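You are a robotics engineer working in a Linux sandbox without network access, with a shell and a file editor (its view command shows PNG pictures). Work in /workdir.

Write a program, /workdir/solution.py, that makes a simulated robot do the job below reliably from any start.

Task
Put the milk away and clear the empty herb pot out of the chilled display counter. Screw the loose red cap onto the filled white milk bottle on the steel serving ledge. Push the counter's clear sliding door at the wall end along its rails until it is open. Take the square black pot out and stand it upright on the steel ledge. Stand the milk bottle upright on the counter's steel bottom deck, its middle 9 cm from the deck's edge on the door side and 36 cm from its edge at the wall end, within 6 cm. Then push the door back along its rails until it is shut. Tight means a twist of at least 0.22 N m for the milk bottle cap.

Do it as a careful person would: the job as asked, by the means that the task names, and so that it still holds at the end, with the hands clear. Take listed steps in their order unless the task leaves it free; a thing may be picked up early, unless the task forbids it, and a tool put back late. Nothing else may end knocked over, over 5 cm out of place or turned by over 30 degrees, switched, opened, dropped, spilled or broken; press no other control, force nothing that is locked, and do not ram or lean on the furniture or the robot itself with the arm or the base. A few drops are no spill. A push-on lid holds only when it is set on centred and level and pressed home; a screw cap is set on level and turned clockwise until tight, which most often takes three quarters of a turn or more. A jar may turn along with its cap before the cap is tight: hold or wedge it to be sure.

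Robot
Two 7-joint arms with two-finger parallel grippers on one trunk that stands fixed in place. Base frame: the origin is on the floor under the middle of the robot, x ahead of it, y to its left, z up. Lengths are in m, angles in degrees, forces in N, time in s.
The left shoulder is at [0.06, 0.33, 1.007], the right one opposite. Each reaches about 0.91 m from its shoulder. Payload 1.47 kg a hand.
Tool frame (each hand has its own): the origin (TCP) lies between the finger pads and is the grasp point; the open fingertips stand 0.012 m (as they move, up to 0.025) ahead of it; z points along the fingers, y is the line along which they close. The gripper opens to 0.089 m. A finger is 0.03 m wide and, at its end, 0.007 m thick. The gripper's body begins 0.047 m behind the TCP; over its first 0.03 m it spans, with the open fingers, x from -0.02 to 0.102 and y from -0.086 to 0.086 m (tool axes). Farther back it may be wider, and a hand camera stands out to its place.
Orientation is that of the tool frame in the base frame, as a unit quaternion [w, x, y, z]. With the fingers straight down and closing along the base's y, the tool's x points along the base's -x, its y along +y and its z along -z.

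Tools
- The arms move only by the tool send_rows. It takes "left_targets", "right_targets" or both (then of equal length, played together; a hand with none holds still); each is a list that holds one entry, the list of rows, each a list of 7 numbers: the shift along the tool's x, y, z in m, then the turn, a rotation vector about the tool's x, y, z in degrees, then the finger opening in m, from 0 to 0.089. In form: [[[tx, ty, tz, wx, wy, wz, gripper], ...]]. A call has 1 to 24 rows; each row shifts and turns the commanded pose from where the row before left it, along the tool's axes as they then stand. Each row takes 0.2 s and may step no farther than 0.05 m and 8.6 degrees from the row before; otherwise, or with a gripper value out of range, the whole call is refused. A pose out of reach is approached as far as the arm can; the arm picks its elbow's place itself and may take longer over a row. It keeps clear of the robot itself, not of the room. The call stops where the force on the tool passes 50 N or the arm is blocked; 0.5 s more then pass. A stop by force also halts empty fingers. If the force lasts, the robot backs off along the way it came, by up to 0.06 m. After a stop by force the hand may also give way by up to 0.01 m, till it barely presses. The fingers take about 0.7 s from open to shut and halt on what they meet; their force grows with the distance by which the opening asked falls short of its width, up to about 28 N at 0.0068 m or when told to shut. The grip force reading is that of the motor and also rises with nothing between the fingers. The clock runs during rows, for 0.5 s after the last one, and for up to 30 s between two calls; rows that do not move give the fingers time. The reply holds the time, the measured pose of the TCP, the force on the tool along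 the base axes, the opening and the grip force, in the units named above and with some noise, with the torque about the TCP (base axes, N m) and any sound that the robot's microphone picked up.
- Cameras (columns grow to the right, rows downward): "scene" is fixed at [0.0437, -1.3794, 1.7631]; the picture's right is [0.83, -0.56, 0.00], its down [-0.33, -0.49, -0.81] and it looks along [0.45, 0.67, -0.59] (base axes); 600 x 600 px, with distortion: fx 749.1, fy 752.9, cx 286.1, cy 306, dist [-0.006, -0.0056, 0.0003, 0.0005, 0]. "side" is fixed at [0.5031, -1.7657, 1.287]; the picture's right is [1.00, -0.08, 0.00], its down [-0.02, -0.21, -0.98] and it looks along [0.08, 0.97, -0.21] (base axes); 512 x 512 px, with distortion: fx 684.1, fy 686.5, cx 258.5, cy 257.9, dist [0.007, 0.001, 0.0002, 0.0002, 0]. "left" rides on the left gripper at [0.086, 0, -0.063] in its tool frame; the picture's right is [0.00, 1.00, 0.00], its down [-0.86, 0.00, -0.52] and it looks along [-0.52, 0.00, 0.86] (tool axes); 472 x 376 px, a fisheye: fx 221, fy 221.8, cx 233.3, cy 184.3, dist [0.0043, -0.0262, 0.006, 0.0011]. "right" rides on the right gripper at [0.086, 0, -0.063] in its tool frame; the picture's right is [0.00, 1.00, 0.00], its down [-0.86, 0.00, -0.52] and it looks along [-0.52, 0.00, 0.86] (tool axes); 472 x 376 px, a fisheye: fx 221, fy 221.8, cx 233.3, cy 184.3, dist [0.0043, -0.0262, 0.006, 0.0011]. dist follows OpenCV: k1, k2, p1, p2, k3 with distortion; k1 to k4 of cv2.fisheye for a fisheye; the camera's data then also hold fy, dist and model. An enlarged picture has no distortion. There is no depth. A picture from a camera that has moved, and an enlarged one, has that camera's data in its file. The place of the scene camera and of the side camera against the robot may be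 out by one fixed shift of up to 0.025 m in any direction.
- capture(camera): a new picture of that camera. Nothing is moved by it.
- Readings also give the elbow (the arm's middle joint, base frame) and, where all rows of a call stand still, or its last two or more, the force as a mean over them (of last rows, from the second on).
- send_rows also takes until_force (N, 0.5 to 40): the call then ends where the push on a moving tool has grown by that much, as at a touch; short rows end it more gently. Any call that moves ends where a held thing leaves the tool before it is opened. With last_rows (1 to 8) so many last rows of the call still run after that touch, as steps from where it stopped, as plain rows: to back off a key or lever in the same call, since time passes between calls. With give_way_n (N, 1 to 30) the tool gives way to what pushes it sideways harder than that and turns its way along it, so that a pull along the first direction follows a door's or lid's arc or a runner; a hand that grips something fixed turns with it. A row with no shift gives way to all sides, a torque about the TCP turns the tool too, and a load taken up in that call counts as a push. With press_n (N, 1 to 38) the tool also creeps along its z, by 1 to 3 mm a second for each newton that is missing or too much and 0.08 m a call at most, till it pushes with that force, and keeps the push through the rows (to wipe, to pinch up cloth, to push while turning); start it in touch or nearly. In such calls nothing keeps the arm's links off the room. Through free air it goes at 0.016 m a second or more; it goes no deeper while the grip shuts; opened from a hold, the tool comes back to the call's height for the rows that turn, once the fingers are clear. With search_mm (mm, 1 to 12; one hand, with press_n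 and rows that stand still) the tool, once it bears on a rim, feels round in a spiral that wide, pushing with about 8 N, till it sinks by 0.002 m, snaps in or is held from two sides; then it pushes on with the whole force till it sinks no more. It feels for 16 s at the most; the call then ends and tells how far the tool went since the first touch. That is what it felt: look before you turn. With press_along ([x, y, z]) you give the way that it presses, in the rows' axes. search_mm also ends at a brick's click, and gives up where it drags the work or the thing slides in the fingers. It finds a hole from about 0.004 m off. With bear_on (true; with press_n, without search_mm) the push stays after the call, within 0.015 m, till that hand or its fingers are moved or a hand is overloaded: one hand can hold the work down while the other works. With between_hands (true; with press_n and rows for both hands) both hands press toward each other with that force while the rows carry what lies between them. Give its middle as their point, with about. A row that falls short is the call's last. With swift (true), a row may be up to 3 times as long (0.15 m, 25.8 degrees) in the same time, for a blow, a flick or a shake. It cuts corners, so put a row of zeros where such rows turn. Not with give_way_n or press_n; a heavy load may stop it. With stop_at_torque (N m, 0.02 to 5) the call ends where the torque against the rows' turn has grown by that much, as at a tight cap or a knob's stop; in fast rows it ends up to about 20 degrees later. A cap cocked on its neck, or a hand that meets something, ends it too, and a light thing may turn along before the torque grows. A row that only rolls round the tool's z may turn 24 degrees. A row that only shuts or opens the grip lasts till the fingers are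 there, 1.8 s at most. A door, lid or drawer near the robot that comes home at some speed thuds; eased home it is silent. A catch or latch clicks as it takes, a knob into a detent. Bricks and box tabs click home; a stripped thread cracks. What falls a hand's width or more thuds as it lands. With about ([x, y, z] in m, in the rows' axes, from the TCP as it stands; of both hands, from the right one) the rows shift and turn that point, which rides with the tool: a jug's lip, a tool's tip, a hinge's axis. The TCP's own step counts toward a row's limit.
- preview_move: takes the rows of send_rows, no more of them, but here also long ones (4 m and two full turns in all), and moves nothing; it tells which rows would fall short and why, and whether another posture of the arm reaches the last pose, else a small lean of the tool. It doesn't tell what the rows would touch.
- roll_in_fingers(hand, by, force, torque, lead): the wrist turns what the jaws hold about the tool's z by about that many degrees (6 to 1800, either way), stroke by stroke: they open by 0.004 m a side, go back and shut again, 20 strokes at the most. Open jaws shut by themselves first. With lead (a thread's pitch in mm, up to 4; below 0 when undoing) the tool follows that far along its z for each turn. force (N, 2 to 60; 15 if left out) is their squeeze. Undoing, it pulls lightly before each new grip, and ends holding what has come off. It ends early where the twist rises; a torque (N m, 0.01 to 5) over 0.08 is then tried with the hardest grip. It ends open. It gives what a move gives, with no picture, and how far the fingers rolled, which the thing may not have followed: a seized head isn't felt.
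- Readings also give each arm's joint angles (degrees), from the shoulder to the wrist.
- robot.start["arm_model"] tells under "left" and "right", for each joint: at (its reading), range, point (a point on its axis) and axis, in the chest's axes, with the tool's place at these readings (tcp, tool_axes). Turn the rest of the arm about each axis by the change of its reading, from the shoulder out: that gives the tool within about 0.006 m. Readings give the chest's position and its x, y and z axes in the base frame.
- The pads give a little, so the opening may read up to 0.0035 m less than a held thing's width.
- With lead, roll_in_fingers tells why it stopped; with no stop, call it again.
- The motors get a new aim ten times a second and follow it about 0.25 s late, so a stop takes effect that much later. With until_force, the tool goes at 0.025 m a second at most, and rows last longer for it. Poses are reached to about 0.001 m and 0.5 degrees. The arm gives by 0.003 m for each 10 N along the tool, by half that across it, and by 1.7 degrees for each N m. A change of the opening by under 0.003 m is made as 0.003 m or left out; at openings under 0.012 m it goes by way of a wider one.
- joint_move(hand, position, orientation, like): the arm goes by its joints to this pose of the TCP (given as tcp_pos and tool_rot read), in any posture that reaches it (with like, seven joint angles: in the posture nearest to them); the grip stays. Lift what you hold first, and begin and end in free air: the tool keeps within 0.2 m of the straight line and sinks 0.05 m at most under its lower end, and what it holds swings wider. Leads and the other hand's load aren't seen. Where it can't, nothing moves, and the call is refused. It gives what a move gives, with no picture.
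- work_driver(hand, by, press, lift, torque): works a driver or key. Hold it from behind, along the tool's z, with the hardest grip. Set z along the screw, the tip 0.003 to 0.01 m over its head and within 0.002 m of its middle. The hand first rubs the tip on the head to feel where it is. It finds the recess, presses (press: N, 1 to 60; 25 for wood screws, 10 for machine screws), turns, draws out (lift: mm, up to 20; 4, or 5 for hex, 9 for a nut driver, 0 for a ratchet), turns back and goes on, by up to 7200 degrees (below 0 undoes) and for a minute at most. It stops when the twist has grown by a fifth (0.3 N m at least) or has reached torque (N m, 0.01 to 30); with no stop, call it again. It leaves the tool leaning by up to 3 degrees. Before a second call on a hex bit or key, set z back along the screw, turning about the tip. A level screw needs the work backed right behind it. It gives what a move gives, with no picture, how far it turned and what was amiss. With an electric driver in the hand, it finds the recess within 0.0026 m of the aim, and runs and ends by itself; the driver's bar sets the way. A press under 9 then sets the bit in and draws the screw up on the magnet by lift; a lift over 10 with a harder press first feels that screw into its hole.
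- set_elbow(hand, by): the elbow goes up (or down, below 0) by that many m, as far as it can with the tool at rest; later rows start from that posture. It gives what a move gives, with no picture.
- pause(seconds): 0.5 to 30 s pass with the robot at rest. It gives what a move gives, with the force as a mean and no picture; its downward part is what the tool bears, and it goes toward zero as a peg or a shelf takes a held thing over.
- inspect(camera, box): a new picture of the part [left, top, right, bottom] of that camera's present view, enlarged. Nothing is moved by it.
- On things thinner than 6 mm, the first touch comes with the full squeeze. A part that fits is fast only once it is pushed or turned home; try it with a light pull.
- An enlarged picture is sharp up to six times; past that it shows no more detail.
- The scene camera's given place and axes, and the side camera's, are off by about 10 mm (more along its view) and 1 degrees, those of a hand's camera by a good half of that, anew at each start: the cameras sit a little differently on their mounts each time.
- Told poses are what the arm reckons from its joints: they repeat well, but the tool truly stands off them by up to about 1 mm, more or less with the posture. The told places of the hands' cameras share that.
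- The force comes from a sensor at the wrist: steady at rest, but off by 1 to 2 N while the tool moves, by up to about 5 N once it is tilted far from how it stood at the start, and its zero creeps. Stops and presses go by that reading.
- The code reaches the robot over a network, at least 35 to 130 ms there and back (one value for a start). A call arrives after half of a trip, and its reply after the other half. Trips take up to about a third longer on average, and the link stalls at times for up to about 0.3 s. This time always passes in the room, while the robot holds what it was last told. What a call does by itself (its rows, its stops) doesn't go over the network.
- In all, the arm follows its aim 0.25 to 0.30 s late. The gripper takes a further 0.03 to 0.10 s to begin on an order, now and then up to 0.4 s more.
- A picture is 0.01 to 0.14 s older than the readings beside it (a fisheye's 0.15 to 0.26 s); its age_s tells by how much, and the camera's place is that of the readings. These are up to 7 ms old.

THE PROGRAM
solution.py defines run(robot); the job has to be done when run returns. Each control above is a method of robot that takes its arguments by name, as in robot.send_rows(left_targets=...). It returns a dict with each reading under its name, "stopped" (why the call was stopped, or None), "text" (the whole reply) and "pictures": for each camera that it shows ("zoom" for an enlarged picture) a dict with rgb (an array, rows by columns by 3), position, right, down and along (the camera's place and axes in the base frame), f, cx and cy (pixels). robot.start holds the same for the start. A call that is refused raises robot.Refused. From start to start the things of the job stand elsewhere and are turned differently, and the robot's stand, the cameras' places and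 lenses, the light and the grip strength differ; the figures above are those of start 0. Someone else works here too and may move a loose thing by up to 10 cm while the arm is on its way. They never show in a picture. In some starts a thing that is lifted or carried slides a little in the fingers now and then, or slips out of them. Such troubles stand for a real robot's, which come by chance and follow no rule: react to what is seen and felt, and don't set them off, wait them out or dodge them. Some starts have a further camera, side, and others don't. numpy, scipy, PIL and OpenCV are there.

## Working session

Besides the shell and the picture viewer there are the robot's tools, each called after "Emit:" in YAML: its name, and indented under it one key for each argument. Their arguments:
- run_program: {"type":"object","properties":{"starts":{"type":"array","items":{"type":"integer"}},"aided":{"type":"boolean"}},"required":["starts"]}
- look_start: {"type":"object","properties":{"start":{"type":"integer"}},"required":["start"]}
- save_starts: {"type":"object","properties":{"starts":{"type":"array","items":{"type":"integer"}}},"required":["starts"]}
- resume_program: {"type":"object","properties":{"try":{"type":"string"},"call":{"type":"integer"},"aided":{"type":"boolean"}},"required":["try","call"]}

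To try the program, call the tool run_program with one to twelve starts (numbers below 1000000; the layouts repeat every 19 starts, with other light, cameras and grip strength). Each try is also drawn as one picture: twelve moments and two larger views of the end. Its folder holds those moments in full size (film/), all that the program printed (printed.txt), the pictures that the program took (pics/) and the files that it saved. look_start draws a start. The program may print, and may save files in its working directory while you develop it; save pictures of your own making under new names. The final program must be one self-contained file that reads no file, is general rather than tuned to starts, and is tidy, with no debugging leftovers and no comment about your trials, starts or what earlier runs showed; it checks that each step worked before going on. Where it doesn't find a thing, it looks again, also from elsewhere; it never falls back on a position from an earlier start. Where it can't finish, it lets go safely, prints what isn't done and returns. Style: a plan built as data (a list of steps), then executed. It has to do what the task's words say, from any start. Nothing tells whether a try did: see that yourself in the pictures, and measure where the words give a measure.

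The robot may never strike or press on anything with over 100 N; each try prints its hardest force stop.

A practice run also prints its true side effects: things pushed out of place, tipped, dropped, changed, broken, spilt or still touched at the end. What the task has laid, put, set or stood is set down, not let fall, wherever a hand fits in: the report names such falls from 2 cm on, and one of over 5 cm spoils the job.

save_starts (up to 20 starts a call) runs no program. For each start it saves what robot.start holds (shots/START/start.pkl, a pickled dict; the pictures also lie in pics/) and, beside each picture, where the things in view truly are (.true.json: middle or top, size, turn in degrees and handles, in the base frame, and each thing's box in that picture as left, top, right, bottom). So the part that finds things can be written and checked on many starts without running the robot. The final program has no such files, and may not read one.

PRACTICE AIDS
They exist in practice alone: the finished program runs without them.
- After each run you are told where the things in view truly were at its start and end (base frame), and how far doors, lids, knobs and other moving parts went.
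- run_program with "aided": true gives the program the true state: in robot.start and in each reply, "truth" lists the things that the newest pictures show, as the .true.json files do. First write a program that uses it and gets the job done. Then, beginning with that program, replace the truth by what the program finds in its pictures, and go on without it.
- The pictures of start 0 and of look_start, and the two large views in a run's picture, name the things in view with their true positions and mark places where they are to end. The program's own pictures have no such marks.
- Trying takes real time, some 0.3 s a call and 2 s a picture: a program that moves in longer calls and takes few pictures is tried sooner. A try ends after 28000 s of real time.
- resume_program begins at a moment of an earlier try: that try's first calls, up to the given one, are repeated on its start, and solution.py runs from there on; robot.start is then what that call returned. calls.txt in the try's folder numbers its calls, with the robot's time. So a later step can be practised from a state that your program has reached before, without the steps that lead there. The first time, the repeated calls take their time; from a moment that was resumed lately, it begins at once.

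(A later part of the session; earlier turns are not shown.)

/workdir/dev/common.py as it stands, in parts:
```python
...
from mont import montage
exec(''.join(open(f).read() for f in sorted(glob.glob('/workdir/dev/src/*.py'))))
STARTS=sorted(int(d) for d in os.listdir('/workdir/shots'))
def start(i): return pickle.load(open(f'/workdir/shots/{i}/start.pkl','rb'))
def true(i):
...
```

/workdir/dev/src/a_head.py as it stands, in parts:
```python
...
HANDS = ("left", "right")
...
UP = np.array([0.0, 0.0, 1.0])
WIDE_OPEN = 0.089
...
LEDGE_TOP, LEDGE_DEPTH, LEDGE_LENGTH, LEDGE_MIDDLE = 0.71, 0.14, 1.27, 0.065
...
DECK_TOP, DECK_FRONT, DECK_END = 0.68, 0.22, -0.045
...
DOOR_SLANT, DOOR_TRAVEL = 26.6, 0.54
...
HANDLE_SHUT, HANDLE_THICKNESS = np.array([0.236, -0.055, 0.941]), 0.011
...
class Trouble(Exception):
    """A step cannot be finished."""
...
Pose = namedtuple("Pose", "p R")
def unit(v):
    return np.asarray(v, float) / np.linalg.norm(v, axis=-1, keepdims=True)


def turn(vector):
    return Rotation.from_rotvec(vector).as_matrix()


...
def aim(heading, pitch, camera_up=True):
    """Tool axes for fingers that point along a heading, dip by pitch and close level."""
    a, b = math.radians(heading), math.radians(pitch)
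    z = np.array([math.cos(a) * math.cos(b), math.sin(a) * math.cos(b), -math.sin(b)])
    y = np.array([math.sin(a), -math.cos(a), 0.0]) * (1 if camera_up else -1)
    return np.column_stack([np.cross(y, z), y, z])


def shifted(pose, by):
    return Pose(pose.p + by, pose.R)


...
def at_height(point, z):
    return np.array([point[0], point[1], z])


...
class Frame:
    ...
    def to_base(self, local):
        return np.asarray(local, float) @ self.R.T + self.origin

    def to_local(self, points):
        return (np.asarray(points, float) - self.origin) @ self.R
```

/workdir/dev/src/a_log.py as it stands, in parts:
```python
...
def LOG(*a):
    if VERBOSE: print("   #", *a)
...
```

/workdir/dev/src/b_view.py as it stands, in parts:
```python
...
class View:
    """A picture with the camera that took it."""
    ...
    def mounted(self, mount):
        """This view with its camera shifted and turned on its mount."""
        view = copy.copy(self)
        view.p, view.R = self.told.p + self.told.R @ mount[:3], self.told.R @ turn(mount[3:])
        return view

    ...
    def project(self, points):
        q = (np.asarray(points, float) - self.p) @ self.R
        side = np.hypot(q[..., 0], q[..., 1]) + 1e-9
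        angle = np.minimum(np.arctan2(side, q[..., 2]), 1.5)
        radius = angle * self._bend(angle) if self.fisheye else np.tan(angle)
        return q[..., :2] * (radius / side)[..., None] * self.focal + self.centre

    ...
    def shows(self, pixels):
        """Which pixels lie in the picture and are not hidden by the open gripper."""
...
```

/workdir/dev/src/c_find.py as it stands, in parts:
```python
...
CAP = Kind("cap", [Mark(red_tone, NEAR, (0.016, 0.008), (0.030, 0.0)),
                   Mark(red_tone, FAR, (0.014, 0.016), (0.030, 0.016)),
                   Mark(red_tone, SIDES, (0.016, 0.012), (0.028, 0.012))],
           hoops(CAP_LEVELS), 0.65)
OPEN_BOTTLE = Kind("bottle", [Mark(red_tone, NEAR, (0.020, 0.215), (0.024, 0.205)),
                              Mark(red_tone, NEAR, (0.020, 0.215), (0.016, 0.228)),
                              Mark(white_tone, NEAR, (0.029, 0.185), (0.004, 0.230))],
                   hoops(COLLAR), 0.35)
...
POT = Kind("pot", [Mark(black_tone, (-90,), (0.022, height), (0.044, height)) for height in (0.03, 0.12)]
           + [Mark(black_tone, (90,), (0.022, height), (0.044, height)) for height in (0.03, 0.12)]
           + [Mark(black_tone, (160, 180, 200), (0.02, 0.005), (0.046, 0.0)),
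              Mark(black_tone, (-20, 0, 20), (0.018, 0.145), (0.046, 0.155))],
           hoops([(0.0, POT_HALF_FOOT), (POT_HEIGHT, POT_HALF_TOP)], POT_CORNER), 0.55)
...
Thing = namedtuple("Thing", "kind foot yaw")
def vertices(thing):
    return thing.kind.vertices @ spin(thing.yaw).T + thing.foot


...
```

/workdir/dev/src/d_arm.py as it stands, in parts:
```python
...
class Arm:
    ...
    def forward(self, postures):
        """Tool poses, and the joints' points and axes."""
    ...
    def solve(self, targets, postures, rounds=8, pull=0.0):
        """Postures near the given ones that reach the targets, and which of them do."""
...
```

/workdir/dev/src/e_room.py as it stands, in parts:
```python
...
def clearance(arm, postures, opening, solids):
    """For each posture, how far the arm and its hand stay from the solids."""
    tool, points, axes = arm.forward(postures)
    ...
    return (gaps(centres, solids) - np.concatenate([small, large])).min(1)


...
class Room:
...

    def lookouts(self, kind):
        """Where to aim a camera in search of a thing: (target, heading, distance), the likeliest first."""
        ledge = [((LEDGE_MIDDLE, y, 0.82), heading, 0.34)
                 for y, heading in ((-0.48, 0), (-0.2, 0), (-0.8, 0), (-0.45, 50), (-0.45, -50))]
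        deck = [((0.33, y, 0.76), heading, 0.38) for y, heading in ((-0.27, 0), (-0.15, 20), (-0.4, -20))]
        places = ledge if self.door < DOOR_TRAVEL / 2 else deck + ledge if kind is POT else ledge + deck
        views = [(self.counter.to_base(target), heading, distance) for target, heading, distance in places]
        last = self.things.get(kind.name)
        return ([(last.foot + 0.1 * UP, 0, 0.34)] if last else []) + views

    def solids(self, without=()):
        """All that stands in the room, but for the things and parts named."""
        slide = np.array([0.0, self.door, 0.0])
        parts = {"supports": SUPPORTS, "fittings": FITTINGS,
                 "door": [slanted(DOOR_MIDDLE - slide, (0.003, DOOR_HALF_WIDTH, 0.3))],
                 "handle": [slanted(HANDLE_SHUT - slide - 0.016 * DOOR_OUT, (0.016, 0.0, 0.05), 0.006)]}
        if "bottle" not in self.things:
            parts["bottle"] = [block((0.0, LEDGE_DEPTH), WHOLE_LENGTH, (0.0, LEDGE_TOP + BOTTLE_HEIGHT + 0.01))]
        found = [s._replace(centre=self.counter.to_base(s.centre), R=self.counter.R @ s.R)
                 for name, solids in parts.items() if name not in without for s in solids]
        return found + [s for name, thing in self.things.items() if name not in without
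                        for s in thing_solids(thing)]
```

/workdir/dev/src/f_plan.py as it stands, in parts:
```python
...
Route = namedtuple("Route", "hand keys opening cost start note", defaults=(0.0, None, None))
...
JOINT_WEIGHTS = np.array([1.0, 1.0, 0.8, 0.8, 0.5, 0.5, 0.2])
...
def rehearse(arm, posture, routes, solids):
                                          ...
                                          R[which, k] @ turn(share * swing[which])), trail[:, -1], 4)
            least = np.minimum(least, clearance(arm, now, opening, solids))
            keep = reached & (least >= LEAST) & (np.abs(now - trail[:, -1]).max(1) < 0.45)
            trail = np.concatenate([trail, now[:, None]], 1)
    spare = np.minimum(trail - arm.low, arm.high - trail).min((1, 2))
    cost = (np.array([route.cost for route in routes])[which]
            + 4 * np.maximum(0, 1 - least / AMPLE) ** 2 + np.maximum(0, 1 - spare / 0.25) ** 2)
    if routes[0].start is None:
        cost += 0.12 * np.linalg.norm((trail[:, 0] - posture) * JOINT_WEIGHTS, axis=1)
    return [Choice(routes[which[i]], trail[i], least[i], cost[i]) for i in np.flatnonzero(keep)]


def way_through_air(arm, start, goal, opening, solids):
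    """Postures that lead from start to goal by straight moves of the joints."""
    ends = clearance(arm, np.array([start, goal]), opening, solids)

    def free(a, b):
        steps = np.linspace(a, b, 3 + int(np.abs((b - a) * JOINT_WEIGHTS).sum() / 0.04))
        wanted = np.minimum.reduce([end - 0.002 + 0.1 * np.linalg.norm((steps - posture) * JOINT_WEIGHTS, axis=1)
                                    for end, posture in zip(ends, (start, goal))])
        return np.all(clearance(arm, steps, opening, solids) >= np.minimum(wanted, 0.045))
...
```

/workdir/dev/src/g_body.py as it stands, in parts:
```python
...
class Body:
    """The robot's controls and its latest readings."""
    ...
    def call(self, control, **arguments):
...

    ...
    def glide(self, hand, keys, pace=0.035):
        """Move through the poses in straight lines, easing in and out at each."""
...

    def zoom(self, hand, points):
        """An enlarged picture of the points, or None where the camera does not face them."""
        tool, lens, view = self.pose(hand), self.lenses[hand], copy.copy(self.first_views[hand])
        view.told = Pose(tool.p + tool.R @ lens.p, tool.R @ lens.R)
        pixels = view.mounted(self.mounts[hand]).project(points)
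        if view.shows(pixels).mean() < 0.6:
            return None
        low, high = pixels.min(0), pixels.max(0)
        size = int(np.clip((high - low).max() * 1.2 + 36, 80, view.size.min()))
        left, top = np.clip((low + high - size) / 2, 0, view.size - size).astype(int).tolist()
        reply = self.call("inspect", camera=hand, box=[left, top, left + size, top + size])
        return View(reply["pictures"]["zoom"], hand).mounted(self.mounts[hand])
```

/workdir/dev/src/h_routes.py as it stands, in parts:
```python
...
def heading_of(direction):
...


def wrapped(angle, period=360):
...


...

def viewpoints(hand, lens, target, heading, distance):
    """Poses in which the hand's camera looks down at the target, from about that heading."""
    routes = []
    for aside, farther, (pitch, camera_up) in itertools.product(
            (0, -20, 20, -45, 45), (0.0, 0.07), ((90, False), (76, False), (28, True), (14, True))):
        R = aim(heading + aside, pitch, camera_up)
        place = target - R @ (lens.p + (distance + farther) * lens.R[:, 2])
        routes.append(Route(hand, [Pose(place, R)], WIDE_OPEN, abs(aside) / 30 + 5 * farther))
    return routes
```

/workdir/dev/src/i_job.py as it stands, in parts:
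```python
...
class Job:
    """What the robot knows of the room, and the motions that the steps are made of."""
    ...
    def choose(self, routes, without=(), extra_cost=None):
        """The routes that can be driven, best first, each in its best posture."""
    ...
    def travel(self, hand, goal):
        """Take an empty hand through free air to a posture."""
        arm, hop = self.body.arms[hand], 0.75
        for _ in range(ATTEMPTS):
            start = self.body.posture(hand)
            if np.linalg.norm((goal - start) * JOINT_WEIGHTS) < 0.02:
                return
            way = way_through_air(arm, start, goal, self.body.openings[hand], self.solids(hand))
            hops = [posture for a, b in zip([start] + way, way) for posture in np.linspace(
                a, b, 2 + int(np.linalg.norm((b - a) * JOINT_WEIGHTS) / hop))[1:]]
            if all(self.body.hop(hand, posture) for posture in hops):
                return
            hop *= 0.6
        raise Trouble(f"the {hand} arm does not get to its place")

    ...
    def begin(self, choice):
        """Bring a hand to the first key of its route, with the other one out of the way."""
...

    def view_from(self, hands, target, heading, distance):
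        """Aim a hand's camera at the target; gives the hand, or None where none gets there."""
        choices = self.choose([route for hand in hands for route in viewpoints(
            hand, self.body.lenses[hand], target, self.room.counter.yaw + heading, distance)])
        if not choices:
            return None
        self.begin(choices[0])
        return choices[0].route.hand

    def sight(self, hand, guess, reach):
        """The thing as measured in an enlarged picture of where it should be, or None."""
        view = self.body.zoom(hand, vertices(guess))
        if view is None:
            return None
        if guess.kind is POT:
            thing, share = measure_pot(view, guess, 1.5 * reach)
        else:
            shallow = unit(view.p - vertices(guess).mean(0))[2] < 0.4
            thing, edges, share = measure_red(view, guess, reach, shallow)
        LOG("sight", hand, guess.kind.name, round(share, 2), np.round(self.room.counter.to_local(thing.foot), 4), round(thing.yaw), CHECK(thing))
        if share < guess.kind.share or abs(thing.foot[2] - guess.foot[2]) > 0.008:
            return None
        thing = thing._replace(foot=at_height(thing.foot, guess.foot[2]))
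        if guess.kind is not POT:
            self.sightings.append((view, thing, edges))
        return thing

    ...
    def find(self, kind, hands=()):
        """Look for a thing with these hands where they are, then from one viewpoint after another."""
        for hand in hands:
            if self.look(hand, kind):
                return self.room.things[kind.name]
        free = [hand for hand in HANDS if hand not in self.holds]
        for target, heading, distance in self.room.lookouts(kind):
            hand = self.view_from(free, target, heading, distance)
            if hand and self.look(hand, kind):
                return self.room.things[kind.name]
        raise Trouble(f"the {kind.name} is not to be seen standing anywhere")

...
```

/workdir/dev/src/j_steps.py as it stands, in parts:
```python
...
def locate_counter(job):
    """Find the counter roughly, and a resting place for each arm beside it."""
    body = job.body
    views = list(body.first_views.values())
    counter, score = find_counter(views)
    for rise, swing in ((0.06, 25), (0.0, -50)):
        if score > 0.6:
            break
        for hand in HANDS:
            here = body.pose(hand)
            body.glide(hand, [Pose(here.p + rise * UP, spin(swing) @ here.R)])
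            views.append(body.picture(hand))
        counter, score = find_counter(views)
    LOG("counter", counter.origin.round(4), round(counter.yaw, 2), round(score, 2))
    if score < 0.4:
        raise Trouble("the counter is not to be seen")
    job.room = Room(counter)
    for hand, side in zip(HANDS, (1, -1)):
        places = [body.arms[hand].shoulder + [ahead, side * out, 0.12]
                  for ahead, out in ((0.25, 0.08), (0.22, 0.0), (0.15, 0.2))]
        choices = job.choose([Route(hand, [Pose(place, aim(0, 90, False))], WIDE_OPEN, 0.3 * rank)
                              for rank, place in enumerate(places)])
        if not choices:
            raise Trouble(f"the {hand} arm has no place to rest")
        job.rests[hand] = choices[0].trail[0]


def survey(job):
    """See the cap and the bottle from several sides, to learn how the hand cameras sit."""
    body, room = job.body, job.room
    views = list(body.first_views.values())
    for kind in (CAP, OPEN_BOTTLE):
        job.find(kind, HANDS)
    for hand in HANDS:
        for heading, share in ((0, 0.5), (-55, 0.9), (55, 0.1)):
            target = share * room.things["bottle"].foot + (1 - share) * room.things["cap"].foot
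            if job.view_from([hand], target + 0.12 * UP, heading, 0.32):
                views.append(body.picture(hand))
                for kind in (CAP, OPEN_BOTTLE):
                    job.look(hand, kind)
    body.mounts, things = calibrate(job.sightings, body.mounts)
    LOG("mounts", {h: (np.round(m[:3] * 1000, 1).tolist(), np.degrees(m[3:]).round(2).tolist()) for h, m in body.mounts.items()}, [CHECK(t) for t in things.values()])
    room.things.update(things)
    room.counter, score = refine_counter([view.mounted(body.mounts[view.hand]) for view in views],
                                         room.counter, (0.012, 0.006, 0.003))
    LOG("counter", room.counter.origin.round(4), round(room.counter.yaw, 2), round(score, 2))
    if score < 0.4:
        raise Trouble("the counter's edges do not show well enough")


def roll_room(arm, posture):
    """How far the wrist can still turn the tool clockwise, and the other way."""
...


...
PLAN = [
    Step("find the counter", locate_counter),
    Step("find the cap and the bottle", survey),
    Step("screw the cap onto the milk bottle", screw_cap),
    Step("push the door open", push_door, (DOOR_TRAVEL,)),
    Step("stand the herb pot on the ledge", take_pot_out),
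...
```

View /workdir/runs/006_start0/film.png

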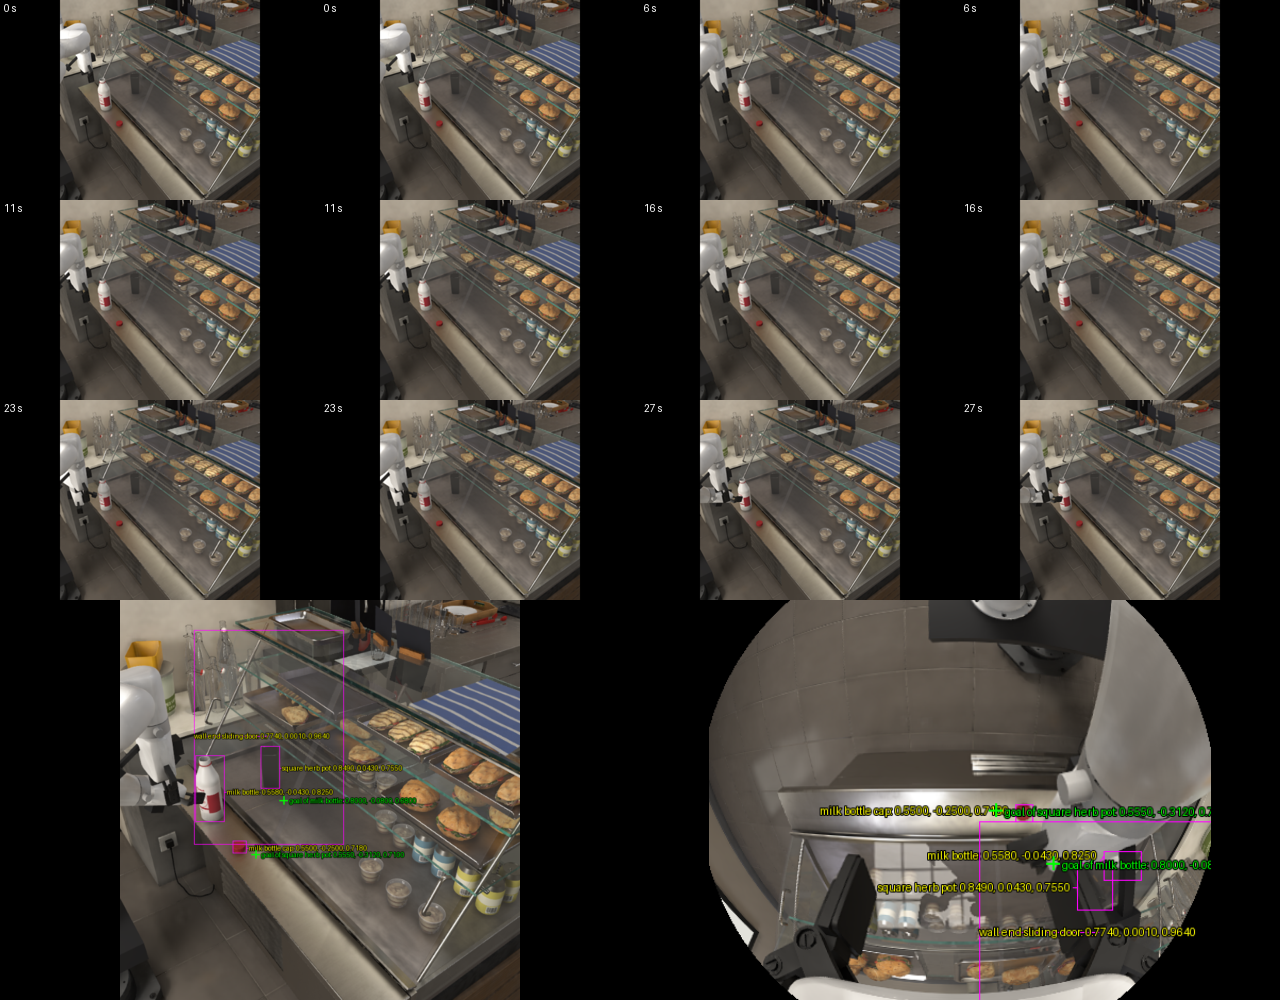

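```bash
cd /workdir && python - <<'E'
def sub(p, a, b, n=1):
    s=open(p).read(); assert a in s, (p, a); open(p,'w').write(s.replace(a,b) if n==0 else s.replace(a,b,n))
def cut(p, a, b, new):
    s=open(p).read(); i=s.index(a); j=s.index(b,i) if b else len(s); open(p,'w').write(s[:i]+new+s[j:])
D='/workdir/dev/src/'
open('/workdir/dev/ed.py','w').write('''D='/workdir/dev/src/'
def sub(p, a, b, n=1):
    p=D+p; s=open(p).read(); assert a in s, (p, a); open(p,'w').write(s.replace(a,b) if n==0 else s.replace(a,b,n))
def cut(p, a, b, new):
    p=D+p; s=open(p).read(); i=s.index(a); j=s.index(b,i) if b else len(s); open(p,'w').write(s[:i]+new+s[j:])
''')
cut(D+'f_plan.py','def way_through_air',None,'''def way_through_air(arm, start, goal, opening, solids, margin):
    """Postures that lead from start to goal by straight moves of the joints, or None."""
    ends = clearance(arm, np.array([start, goal]), opening, solids)

    def free(a, b):
        steps = np.linspace(a, b, 3 + int(np.abs((b - a) * JOINT_WEIGHTS).sum() / 0.04))
        wanted = np.minimum.reduce([end - 0.004 + margin * np.linalg.norm((steps - posture) * JOINT_WEIGHTS, axis=1)
                                    for end, posture in zip(ends, (start, goal))])
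        return np.all(clearance(arm, steps, opening, solids) >= np.minimum(wanted, margin))

    if free(start, goal):
        return [goal]
    random = np.random.default_rng(0)
    nodes = start + random.uniform(-0.1, 1.1, (600, 1)) * (goal - start)
    nodes += random.normal(size=nodes.shape) * random.uniform(0.1, 0.6, (600, 1))
    nodes = np.clip(nodes, arm.low + 0.1, arm.high - 0.1)
    nodes = np.vstack([start, goal, nodes[clearance(arm, nodes, opening, solids) > margin + 0.01][:80]])
    lengths = np.linalg.norm((nodes[:, None] - nodes) * JOINT_WEIGHTS, axis=2) + 0.1
    tried = set()
    for _ in range(500):
        before = dijkstra(lengths, indices=0, return_predecessors=True)[1]
        if before[1] < 0:
            break
        path = [1]
        while path[0]:
            path.insert(0, before[path[0]])
        for a, b in zip(path, path[1:]):
            if (a, b) not in tried and not free(nodes[a], nodes[b]):
                lengths[a, b] = lengths[b, a] = 0
                break
            tried.add((a, b))
        else:
            return list(nodes[path[1:]])
    return None
''')
sub(D+'f_plan.py','cost += 0.12 * np','cost += 0.2 * np')
sub(D+'i_job.py','''            way = way_through_air(arm, start, goal, self.body.openings[hand], self.solids(hand))
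''','''            way = next(filter(None, (way_through_air(arm, start, goal, self.body.openings[hand], self.solids(hand), margin)
                                     for margin in (0.05, 0.035, 0.02))), None)
            if way is None:
                break
''')
cut(D+'h_routes.py','def viewpoints',None,'''def viewpoints(body, hand, points, headings, distance):
    """Poses in which the hand's camera looks down at the points, for each (heading, cost)."""
    lens, routes = body.lenses[hand], []
    gaze = lens.R @ unit([0.0, -0.2, 1.0])
    for (heading, cost), farther, (pitch, camera_up) in itertools.product(
            headings, (0.0, 0.07), ((90, False), (72, False), (58, False), (40, True), (24, True))):
        R = aim(heading, pitch, camera_up)
        pose = Pose(points.mean(0) - R @ (lens.p + (distance + farther) * gaze), R)
        view = body.view_at(hand, pose)
        hidden = 1 - view.shows(view.project(points)).mean()
        routes.append(Route(hand, [pose], WIDE_OPEN, cost + 5 * farther + 4 * hidden, note=heading))
    return routes
''')
cut(D+'g_body.py','    def zoom(',None,'''    def view_at(self, hand, tool):
        """The hand's camera as it would stand with the tool at this pose."""
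        lens, view = self.lenses[hand], copy.copy(self.first_views[hand])
        view.told = Pose(tool.p + tool.R @ lens.p, tool.R @ lens.R)
        return view.mounted(self.mounts[hand])

    def zoom(self, hand, points):
        """An enlarged picture of the points, or None where the camera does not face them."""
        view = self.view_at(hand, self.pose(hand))
        pixels = view.project(points)
        if view.shows(pixels).mean() < 0.6:
            return None
        low, high = pixels.min(0), pixels.max(0)
        size = int(np.clip((high - low).max() * 1.2 + 36, 80, view.size.min()))
        left, top = np.clip((low + high - size) / 2, 0, view.size - size).astype(int).tolist()
        reply = self.call("inspect", camera=hand, box=[left, top, left + size, top + size])
        return View(reply["pictures"]["zoom"], hand).mounted(self.mounts[hand])
''')
cut(D+'i_job.py','    def view_from(','    def sight(','''    def view_from(self, hands, points, headings, distance):
        """Aim a hand's camera at the points; gives the route taken, or None where no hand gets there."""
        choices = self.choose([route for hand in hands
                               for route in viewpoints(self.body, hand, points, headings, distance)])
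        if not choices:
            return None
        self.begin(choices[0])
        return choices[0].route

''')
cut(D+'i_job.py','        for target, heading, distance in self.room.lookouts','        raise Trouble(f"the {kind.name} is not','''        for foot, heading in self.room.lookouts(kind):
            headings = [(self.room.counter.yaw + heading + aside, abs(aside) / 40) for aside in (0, -20, 20, -45, 45)]
            route = self.view_from(free, vertices(Thing(kind, foot, 0.0)), headings, 0.36 if kind is POT else 0.3)
            if route and self.look(route.hand, kind):
                return self.room.things[kind.name]
''')
cut(D+'e_room.py','    def lookouts(','    def solids(','''    def lookouts(self, kind):
        """Where to aim a camera in search of a thing: (foot, heading), the likeliest first."""
        ledge = [((LEDGE_MIDDLE, y, LEDGE_TOP), heading)
                 for y, heading in ((-0.45, 0), (-0.2, 0), (-0.75, 0), (-0.45, 60), (-0.45, -60))]
        deck = [((0.33, y, DECK_TOP), heading) for y, heading in ((-0.27, 0), (-0.15, 25), (-0.4, -25))]
        places = ledge if self.door < DOOR_TRAVEL / 2 else deck + ledge if kind is POT else ledge + deck
        last = self.things.get(kind.name)
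        return ([(last.foot, 0)] if last else []) + [(self.counter.to_base(foot), heading) for foot, heading in places]

''')
cut(D+'j_steps.py','''    for hand in HANDS:
        for heading, share in''','    body.mounts, things','''    for hand in HANDS:
        used = []
        for share in (0.5, 0.9, 0.1):
            cap, collar = vertices(room.things["cap"]), vertices(room.things["bottle"])
            points = np.vstack([cap] * round(20 - 20 * share) + [collar] * round(30 * share))
            headings = [(heading, sum(3 * max(0.0, 1 - abs(wrapped(heading - other)) / 60) for other in used))
                        for heading in room.counter.yaw + np.arange(-120, 121, 15)]
            route = job.view_from([hand], points, headings, 0.33)
            if route:
                used.append(route.note)
                views.append(body.picture(hand))
                for kind in (CAP, OPEN_BOTTLE):
                    job.look(hand, kind)
''')
E
cat > dev/fake.py <<'E'
"""Kinematic stand-in for testing the planner: python fake.py first last [random]"""
from common import *
import common, sys
G=common.__dict__
class Refused(Exception): pass
class FakeRobot:
    Refused=Refused
    def __init__(s,i): s.start=start(i%19)
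class FakeBody(Body):
    def __init__(s,robot):
        s.q=None; Body.__init__(s,robot); s.q={h:np.radians(robot.start[h+'_joint angles']) for h in HANDS}; s.w={h:0.089 for h in HANDS}
        s.hops=0; s.least=1; s.tw=0; s.W=robot.W; s.job=None; s.hold={}
    def pose(s,h):
        if s.q is None: return Body.pose(s,h)
        t=s.arms[h].forward(s.q[h][None])[0]; return Pose(t.p[0],t.R[0])
    def posture(s,h): return s.q[h].copy()
    def width(s,h): return s.w[h]
    def force(s,h): return np.zeros(3)
    def torque(s,h): return np.array([0,0,s.tw])
    def hop(s,h,q): s.q[h]=q.copy(); s.hops+=1; return True
    def picture(s,h): return None
    def send(s,h,steps,**o):
        t=s.pose(h)
        for st in steps:
            t=Pose(t.p+t.R@st[:3],t.R@turn(np.radians(st[3:])))
            q,ok=s.arms[h].solve(Pose(t.p[None],t.R[None]),s.q[h][None],8)
            if not ok[0]: s.W['short']=s.W.get('short',0)+1
            s.q[h]=q[0]
            if s.hold.get(h,(None,))[0]=='door' and 'until_force' in o:
                d=HANDLE_SHUT[1]-s.W['counter'].to_local(t.p+0.009*t.R[:,2])[1]
                if d>0.5455 or d<-0.0055: return 'stop'
        if h in s.hold and s.hold[h][0]!='door':
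            n,off,R0,yaw=s.hold[h]; t=s.pose(h); M=t.R@R0.T
            s.W[n]=s.W[n]._replace(foot=at_height(t.p+M@off,s.W[n].foot[2]),yaw=yaw+heading_of(M[:,0]))
        return None
    def grip(s,h,op):
        s.openings[h]=op; s.w[h]=op; t=s.pose(h)
        if op==0:
            for n,w,hh in (('cap',.041,.0255),('bottle',.077,.1),('pot',.06,.12)):
                if n in s.W and np.linalg.norm((t.p-s.W[n].foot)[:2])<0.01 and abs(t.p[2]-s.W[n].foot[2]-hh)<0.04:
                    s.w[h]=w; s.hold[h]=(n,s.W[n].foot-t.p,t.R,s.W[n].yaw); return w
            s.w[h]=0.011; s.hold[h]=('door',)
        elif op>0.03 and h in s.hold:
            n=s.hold.pop(h)[0]
            if n in('bottle','pot'):
                X=s.W['counter'].to_local(s.W[n].foot)[0]
                s.W[n]=s.W[n]._replace(foot=at_height(s.W[n].foot,LEDGE_TOP if X<0.15 else DECK_TOP))
        return s.w[h]
def look(self,hand,kind):
    t=self.body.W[kind.name]._replace(kind=kind); v=self.body.view_at(hand,self.body.pose(hand))
    vis=v.shows(v.project(vertices(t))).mean()
    if vis<0.6 or np.linalg.norm(v.p-t.foot)>0.7:
        LOG('NOT SEEN',kind.name,hand,round(vis,2)); self.body.W['unseen']=self.body.W.get('unseen',[])+[kind.name]; return None
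    self.room.things[kind.name]=t; return t
Job.look=look
G['Body']=FakeBody
def one(i,rand):
    T=true(i%19); F=T['counter']; r=FakeRobot(i)
    W=r.W=dict(counter=F,cap=Thing(CAP,at_height(T['cap'],LEDGE_TOP),0),bottle=Thing(OPEN_BOTTLE,at_height(T['bottle'],LEDGE_TOP),0),pot=Thing(POT,at_height(T['pot'],DECK_TOP),T['potyaw']))
    if rand:
        g=np.random.default_rng(i)
        W['pot']=Thing(POT,F.to_base([g.uniform(.25,.40),g.uniform(-.47,-.068),DECK_TOP]),g.uniform(0,360))
        while True:
            b=np.array([g.uniform(.035,.095),g.uniform(-.56,-.27),LEDGE_TOP]); c=np.array([g.uniform(.03,.1),g.uniform(-.67,-.48),LEDGE_TOP])
            if np.linalg.norm(b-c)>0.075: break
        W['bottle']=Thing(OPEN_BOTTLE,F.to_base(b),0); W['cap']=Thing(CAP,F.to_base(c),0)
    desc=' '.join(f"{n}{np.round(F.to_local(W[n].foot)[:2],2)}" for n in('cap','bottle','pot'))+f" yaw {wrapped(W['pot'].yaw-F.yaw,90):.0f} sh {np.round(F.to_local([0.06,0.33,0])[:2],2)}"
    G['find_counter']=lambda v:(F,1.0); G['refine_counter']=lambda v,f,g:(F,1.0); G['calibrate']=lambda s,m:(m,{})
    FakeBody.picture=lambda s,h:s.first_views[h]
    def seat(job,hand):
        job.body.glide(hand,[shifted(job.body.pose(hand),-0.055*UP)]); return job.body.pose(hand).p[2]
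    G['seat_cap']=seat
    def turn_(job,hand,u): job.body.send(hand,[[0,0,0,0,0,8]]*int(min(290,roll_room(job.body.arms[hand],job.body.posture(hand))[0]-10)/8)); return 0.5,0
    G['turn_cap']=turn_
    logs=[]; G['LOG']=lambda *a:logs.append(' '.join(map(str,a))); globals()['LOG']=G['LOG']
    job=Job(r); t=time.time(); res='ok'
    for st in PLAN:
        try: st.action(job,*st.arguments)
        except Trouble as e: res=f'FAIL {st.what}: {e}'; break
    print(i,res,desc,f"hops {job.body.hops} short {W.get('short',0)} unseen {W.get('unseen')} {time.time()-t:.0f}s",flush=True)
    if res!='ok' or 'v' in sys.argv: print('\n'.join('      '+l[:200] for l in logs if not l.startswith(('counter','mounts','turned','door short'))))
for i in (range(int(sys.argv[1]),int(sys.argv[2])) if ',' not in sys.argv[1] else map(int,filter(None,sys.argv[1].split(',')))): one(i,'random' in sys.argv)
E
cd dev && export OMP_NUM_THREADS=1 OPENBLAS_NUM_THREADS=1 && (timeout 550 python fake.py 0 4 v > /tmp/a.txt 2>&1 & timeout 550 python fake.py 7,13,16,9 0 v > /tmp/b.txt 2>&1; wait); cat /tmp/a.txt /tmp/b.txt
```

```text
0 ok cap[ 0.06 -0.57] bottle[ 0.07 -0.37] pot[ 0.36 -0.28] yaw -33 sh [-0.43  0.01] hops 54 short 0 unseen ['bottle'] 24s
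      NOT SEEN bottle left 0.0
      pick cap right heading 140 dip 90 clearance 0.005 cost 3.01 [[47.0, 10.0, -39.0, 115.0, 7.0, 57.0, -136.0], [56.0, 22.0, -33.0, 84.0, 12.0, 77.0, -118.0]]
      pick bottle left heading -70 dip 10 clearance 0.036 cost 0.4 [[55.0, 27.0, -54.0, 142.0, 116.0, 91.0, -152.0], [56.0, 47.0, -35.0, 120.0, 140.0, 82.0, -149.0]]
      door right 0.54 clearance 0.009 cost 3.16
      make room 6.0471181348406455 5.0285752468463665
      pick bottle right heading -40 dip 10 clearance 0.068 cost 0.2 [[119.0, 67.0, -66.0, 99.0, -20.0, 68.0, 113.0], [105.0, 75.0, -65.0, 106.0, -23.0, 45.0, 120.0]]
      carry bottle to [ 0.065 -0.1    0.71 ] clearance 0.03 cost 1.13 [123.0, 65.0, -77.0, 104.0, -37.0, 23.0, 111.0]
      pick pot left heading 12 dip 4 clearance 0.018 cost 2.34 [[63.0, 50.0, -29.0, 97.0, -107.0, 51.0, 155.0], [39.0, 79.0, -25.0, 51.0, -104.0, 40.0, 143.0]]
      carry pot to [ 0.065 -0.64   0.71 ] clearance 0.018 cost 2.68 [82.0, 47.0, -15.0, 81.0, -94.0, 61.0, 129.0]
      pick bottle right heading 20 dip 10 clearance 0.077 cost 0.41 [[61.0, 21.0, 10.0, 126.0, -121.0, 63.0, 150.0], [53.0, 49.0, 4.0, 94.0, -133.0, 53.0, 150.0]]
      carry bottle to [ 0.31  -0.405  0.68 ] clearance 0.03 cost 1.19 [44.0, 44.0, 1.0, 94.0, -98.0, 71.0, 138.0]
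      door right 0.0 clearance 0.008 cost 3.38
1 ok cap[ 0.06 -0.57] bottle[ 0.09 -0.44] pot[ 0.33 -0.2 ] yaw 11 sh [-0.48 -0.04] hops 64 short 0 unseen ['bottle'] 15s
      NOT SEEN bottle left 0.0
      pick cap right heading 140 dip 90 clearance 0.004 cost 3.35 [[62.0, 31.0, -58.0, 100.0, 29.0, 66.0, -145.0], [55.0, 42.0, -53.0, 65.0, 32.0, 88.0, -131.0]]
      pick bottle left heading -70 dip 10 clearance 0.036 cost 0.43 [[49.0, 35.0, -47.0, 128.0, 121.0, 89.0, -145.0], [51.0, 55.0, -34.0, 103.0, 139.0, 77.0, -142.0]]
      door left 0.27 clearance 0.025 cost 3.37
      door right 0.54 clearance 0.008 cost 2.66
      pick pot left heading 11 dip 12 clearance 0.036 cost 0.94 [[43.0, 35.0, -22.0, 109.0, -129.0, 42.0, 160.0], [25.0, 68.0, -18.0, 62.0, -125.0, 29.0, 154.0]]
      carry pot to [ 0.065 -0.1    0.71 ] clearance 0.03 cost 0.51 [62.0, 12.0, -13.0, 138.0, -84.0, 77.0, 149.0]
      pick bottle left heading 0 dip 10 clearance 0.072 cost 0.08 [[64.0, 20.0, 0.0, 128.0, -107.0, 68.0, 149.0], [52.0, 44.0, -6.0, 102.0, -121.0, 56.0, 154.0]]
      carry bottle to [ 0.31  -0.405  0.68 ] clearance 0.028 cost 1.01 [47.0, 41.0, -13.0, 100.0, -134.0, 43.0, 158.0]
      door right 0.27 clearance 0.008 cost 5.81
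      door left 0.0 clearance 0.025 cost 0.61
2 ok cap[ 0.06 -0.57] bottle[ 0.04 -0.4 ] pot[ 0.27 -0.38] yaw 16 sh [-0.43  0.01] hops 50 short 1 unseen ['bottle', 'bottle', 'bottle'] 15s
      NOT SEEN bottle left 0.45
      NOT SEEN bottle right 0.0
      NOT SEEN bottle left 0.0
      pick cap right heading 140 dip 90 clearance 0.005 cost 3.04 [[54.0, 11.0, -47.0, 115.0, 10.0, 57.0, -138.0], [65.0, 16.0, -42.0, 95.0, 11.0, 74.0, -119.0]]
      pick bottle left heading -80 dip 10 clearance 0.036 cost 0.4 [[48.0, 30.0, -47.0, 134.0, 108.0, 94.0, -151.0], [53.0, 47.0, -31.0, 116.0, 130.0, 84.0, -150.0]]
      door right 0.54 clearance 0.009 cost 3.34
      pick pot left heading -66 dip 12 clearance 0.049 cost 0.95 [[34.0, 45.0, -35.0, 102.0, 120.0, 78.0, -134.0], [36.0, 70.0, -28.0, 68.0, 131.0, 63.0, -128.0]]
      carry pot to [ 0.065 -0.1    0.71 ] clearance 0.03 cost 0.46 [25.0, 16.0, -64.0, 144.0, 87.0, 94.0, -152.0]
      pick bottle right heading -30 dip 10 clearance 0.082 cost 0.39 [[76.0, 25.0, -1.0, 120.0, -72.0, 90.0, 146.0], [63.0, 36.0, -11.0, 119.0, -88.0, 73.0, 154.0]]
      carry bottle to [ 0.31  -0.405  0.68 ] clearance 0.03 cost 0.49 [54.0, 49.0, -12.0, 88.0, -86.0, 67.0, 135.0]
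      door right 0.0 clearance 0.008 cost 3.39
3 ok cap[ 0.06 -0.57] bottle[ 0.05 -0.36] pot[ 0.32 -0.35] yaw 43 sh [-0.43  0.01] hops 54 short 1 unseen ['bottle', 'bottle', 'bottle'] 15s
      NOT SEEN bottle left 0.57
      NOT SEEN bottle right 0.54
      NOT SEEN bottle left 0.0
      pick cap right heading 140 dip 90 clearance 0.005 cost 3.01 [[47.0, 10.0, -39.0, 115.0, 8.0, 57.0, -136.0], [58.0, 20.0, -32.0, 88.0, 11.0, 76.0, -116.0]]
      pick bottle left heading -80 dip 10 clearance 0.036 cost 0.4 [[41.0, 31.0, -46.0, 132.0, 103.0, 96.0, -151.0], [47.0, 46.0, -30.0, 117.0, 126.0, 86.0, -151.0]]
      door right 0.54 clearance 0.009 cost 3.31
      pick pot left heading -47 dip 12 clearance 0.029 cost 0.59 [[51.0, 41.0, -43.0, 113.0, 142.0, 64.0, -137.0], [43.0, 72.0, -36.0, 67.0, 152.0, 48.0, -129.0]]
      carry pot to [ 0.065 -0.1    0.71 ] clearance 0.028 cost 0.82 [37.0, 28.0, -77.0, 144.0, 92.0, 106.0, -152.0]
      pick bottle right heading -30 dip 10 clearance 0.061 cost 0.4 [[78.0, 30.0, -3.0, 112.0, -71.0, 90.0, 143.0], [66.0, 40.0, -12.0, 112.0, -85.0, 73.0, 150.0]]
      carry bottle to [ 0.31  -0.405  0.68 ] clearance 0.03 cost 0.52 [56.0, 49.0, -14.0, 88.0, -85.0, 66.0, 135.0]
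      door right 0.0 clearance 0.008 cost 3.37
7 FAIL stand the milk on the deck: there is no way to get at the bottle cap[ 0.06 -0.57] bottle[ 0.08 -0.43] pot[ 0.26 -0.07] yaw -32 sh [-0.48  0.06] hops 47 short 13 unseen ['bottle'] 19s
      NOT SEEN bottle left 0.0
      pick cap right heading -180 dip 90 clearance 0.004 cost 3.07 [[121.0, -56.0, -92.0, 100.0, -57.0, 83.0, -141.0], [149.0, -51.0, -97.0, 76.0, -51.0, 94.0, -135.0]]
      pick bottle left heading 0 dip 10 clearance 0.04 cost 0.43 [[72.0, 36.0, -3.0, 110.0, -101.0, 68.0, 146.0], [59.0, 58.0, -8.0, 83.0, -110.0, 55.0, 146.0]]
      door left 0.27 clearance 0.025 cost 3.44
      door right 0.54 clearance 0.008 cost 2.63
      pick pot left heading 58 dip 35 clearance 0.021 cost 1.2 [[52.0, 61.0, -40.0, 51.0, -22.0, 74.0, 94.0], [39.0, 74.0, -39.0, 51.0, -21.0, 57.0, 98.0]]
      carry pot to [ 0.065 -0.1    0.71 ] clearance 0.022 cost 1.0 [87.0, 32.0, -49.0, 97.0, -32.0, 74.0, 112.0]
13 ok cap[ 0.06 -0.57] bottle[ 0.06 -0.48] pot[ 0.42 -0.33] yaw -3 sh [-0.21 -0.08] hops 71 short 0 unseen ['bottle', 'bottle'] 31s
      NOT SEEN bottle left 0.17
      NOT SEEN bottle right 0.34
      make room [] 3.199922841462997
      pick bottle right heading -20 dip 10 clearance 0.079 cost 0.23 [[58.0, 20.0, 13.0, 129.0, -127.0, 62.0, 152.0], [51.0, 48.0, 8.0, 95.0, -139.0, 53.0, 151.0]]
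      carry bottle to [ 0.065 -0.38   0.71 ] clearance 0.03 cost 0.27 [65.0, 29.0, 17.0, 116.0, -117.0, 68.0, 143.0]
      pick cap left heading 120 dip 90 clearance 0.004 cost 3.2 [[-107.0, -51.0, 99.0, 95.0, 52.0, 79.0, 149.0], [-81.0, -42.0, 64.0, 121.0, 38.0, 83.0, 135.0]]
      pick bottle right heading 50 dip 10 clearance 0.036 cost 0.43 [[56.0, 39.0, -28.0, 111.0, 116.0, 79.0, -142.0], [61.0, 62.0, -20.0, 80.0, 129.0, 66.0, -138.0]]
      door left 0.54 clearance 0.008 cost 3.25
      make room None 5.884523984913385
      pick bottle right heading 50 dip 10 clearance 0.071 cost 0.42 [[57.0, 34.0, -29.0, 112.0, 114.0, 78.0, -139.0], [62.0, 57.0, -21.0, 83.0, 128.0, 65.0, -136.0]]
      carry bottle to [ 0.065 -0.18   0.71 ] clearance 0.03 cost 0.4 [73.0, 33.0, -19.0, 109.0, 132.0, 57.0, -144.0]
      pick pot left heading -3 dip 2 clearance 0.019 cost 1.45 [[65.0, 56.0, -62.0, 138.0, -125.0, 44.0, -159.0], [34.0, 72.0, -54.0, 105.0, -132.0, 40.0, -156.0]]
      carry pot to [ 0.065 -0.72   0.71 ] clearance 0.003 cost 4.74 [94.0, 44.0, -63.0, 147.0, -166.0, 69.0, -145.0]
      pick bottle left heading 80 dip 10 clearance 0.071 cost 0.37 [[64.0, 49.0, -49.0, 101.0, -17.0, 106.0, 135.0], [63.0, 46.0, -51.0, 132.0, -21.0, 78.0, 142.0]]
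      carry bottle to [ 0.31  -0.405  0.68 ] clearance 0.024 cost 1.44 [81.0, 47.0, -63.0, 128.0, -67.0, 44.0, 145.0]
      door left 0.0 clearance 0.008 cost 3.22
16 ok cap[ 0.06 -0.57] bottle[ 0.07 -0.36] pot[ 0.35 -0.08] yaw -39 sh [-0.43  0.01] hops 46 short 0 unseen ['bottle'] 22s
      NOT SEEN bottle left 0.32
      pick cap right heading 140 dip 90 clearance 0.005 cost 3.02 [[50.0, 11.0, -43.0, 115.0, 9.0, 57.0, -137.0], [59.0, 23.0, -37.0, 84.0, 14.0, 77.0, -118.0]]
      pick bottle left heading -70 dip 10 clearance 0.036 cost 0.4 [[55.0, 27.0, -54.0, 143.0, 115.0, 91.0, -152.0], [56.0, 47.0, -35.0, 121.0, 140.0, 82.0, -149.0]]
      door right 0.54 clearance 0.009 cost 3.19
      make room None 4.672058009319931
      pick bottle right heading -40 dip 10 clearance 0.064 cost 0.2 [[119.0, 67.0, -66.0, 98.0, -20.0, 69.0, 113.0], [105.0, 76.0, -65.0, 106.0, -22.0, 45.0, 119.0]]
      carry bottle to [ 0.065 -0.5    0.71 ] clearance 0.03 cost 0.27 [132.0, 63.0, -76.0, 131.0, -25.0, 49.0, 118.0]
      pick pot left heading 43 dip 4 clearance 0.014 cost 2.08 [[62.0, 63.0, -40.0, 84.0, -67.0, 57.0, 135.0], [39.0, 81.0, -41.0, 57.0, -67.0, 48.0, 132.0]]
      carry pot to [ 0.065 -0.1    0.71 ] clearance 0.009 cost 2.13 [101.0, 33.0, -41.0, 128.0, -62.0, 77.0, 148.0]
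      pick bottle left heading 0 dip 10 clearance 0.033 cost 0.07 [[103.0, 35.0, -30.0, 111.0, -83.0, 61.0, 141.0], [84.0, 56.0, -33.0, 91.0, -90.0, 46.0, 146.0]]
      carry bottle to [ 0.31  -0.405  0.68 ] clearance 0.028 cost 0.8 [78.0, 50.0, -42.0, 96.0, -105.0, 34.0, 155.0]
      door left 0.0 clearance 0.009 cost 3.45
9 ok cap[ 0.06 -0.57] bottle[ 0.08 -0.35] pot[ 0.28 -0.47] yaw 21 sh [-0.43 -0.04] hops 65 short 0 unseen None 30s
      pick cap right heading 140 dip 90 clearance 0.005 cost 3.09 [[65.0, 16.0, -54.0, 113.0, 15.0, 59.0, -136.0], [62.0, 37.0, -45.0, 67.0, 25.0, 85.0, -118.0]]
      pick bottle left heading -90 dip 10 clearance 0.028 cost 0.37 [[114.0, -69.0, -112.0, 114.0, 23.0, 50.0, -118.0], [135.0, -82.0, -114.0, 110.0, 25.0, 29.0, -124.0]]
      door left 0.54 clearance 0.01 cost 2.71
      make room None 0.6834240518845668
      pick bottle right heading 90 dip 10 clearance 0.051 cost 0.34 [[117.0, -64.0, -108.0, 117.0, 30.0, 45.0, -118.0], [141.0, -79.0, -111.0, 110.0, 32.0, 25.0, -125.0]]
      carry bottle to [ 0.065 -0.78   0.71 ] clearance 0.03 cost 0.99 [113.0, -78.0, -125.0, 48.0, 14.0, 113.0, -113.0]
      pick pot left heading -69 dip 12 clearance 0.043 cost 0.59 [[33.0, 47.0, -32.0, 96.0, 119.0, 76.0, -132.0], [34.0, 75.0, -26.0, 56.0, 128.0, 60.0, -124.0]]
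      carry pot to [ 0.065 -0.1    0.71 ] clearance 0.03 cost 0.57 [20.0, 15.0, -65.0, 145.0, 86.0, 94.0, -152.0]
      pick bottle right heading -70 dip 10 clearance 0.062 cost 0.37 [[66.0, 27.0, -28.0, 122.0, -60.0, 84.0, 144.0], [51.0, 39.0, -36.0, 125.0, -75.0, 62.0, 154.0]]
      carry bottle to [ 0.31  -0.405  0.68 ] clearance 0.03 cost 1.17 [65.0, 50.0, -24.0, 90.0, -84.0, 57.0, 136.0]
      door left 0.0 clearance 0.009 cost 2.9
```

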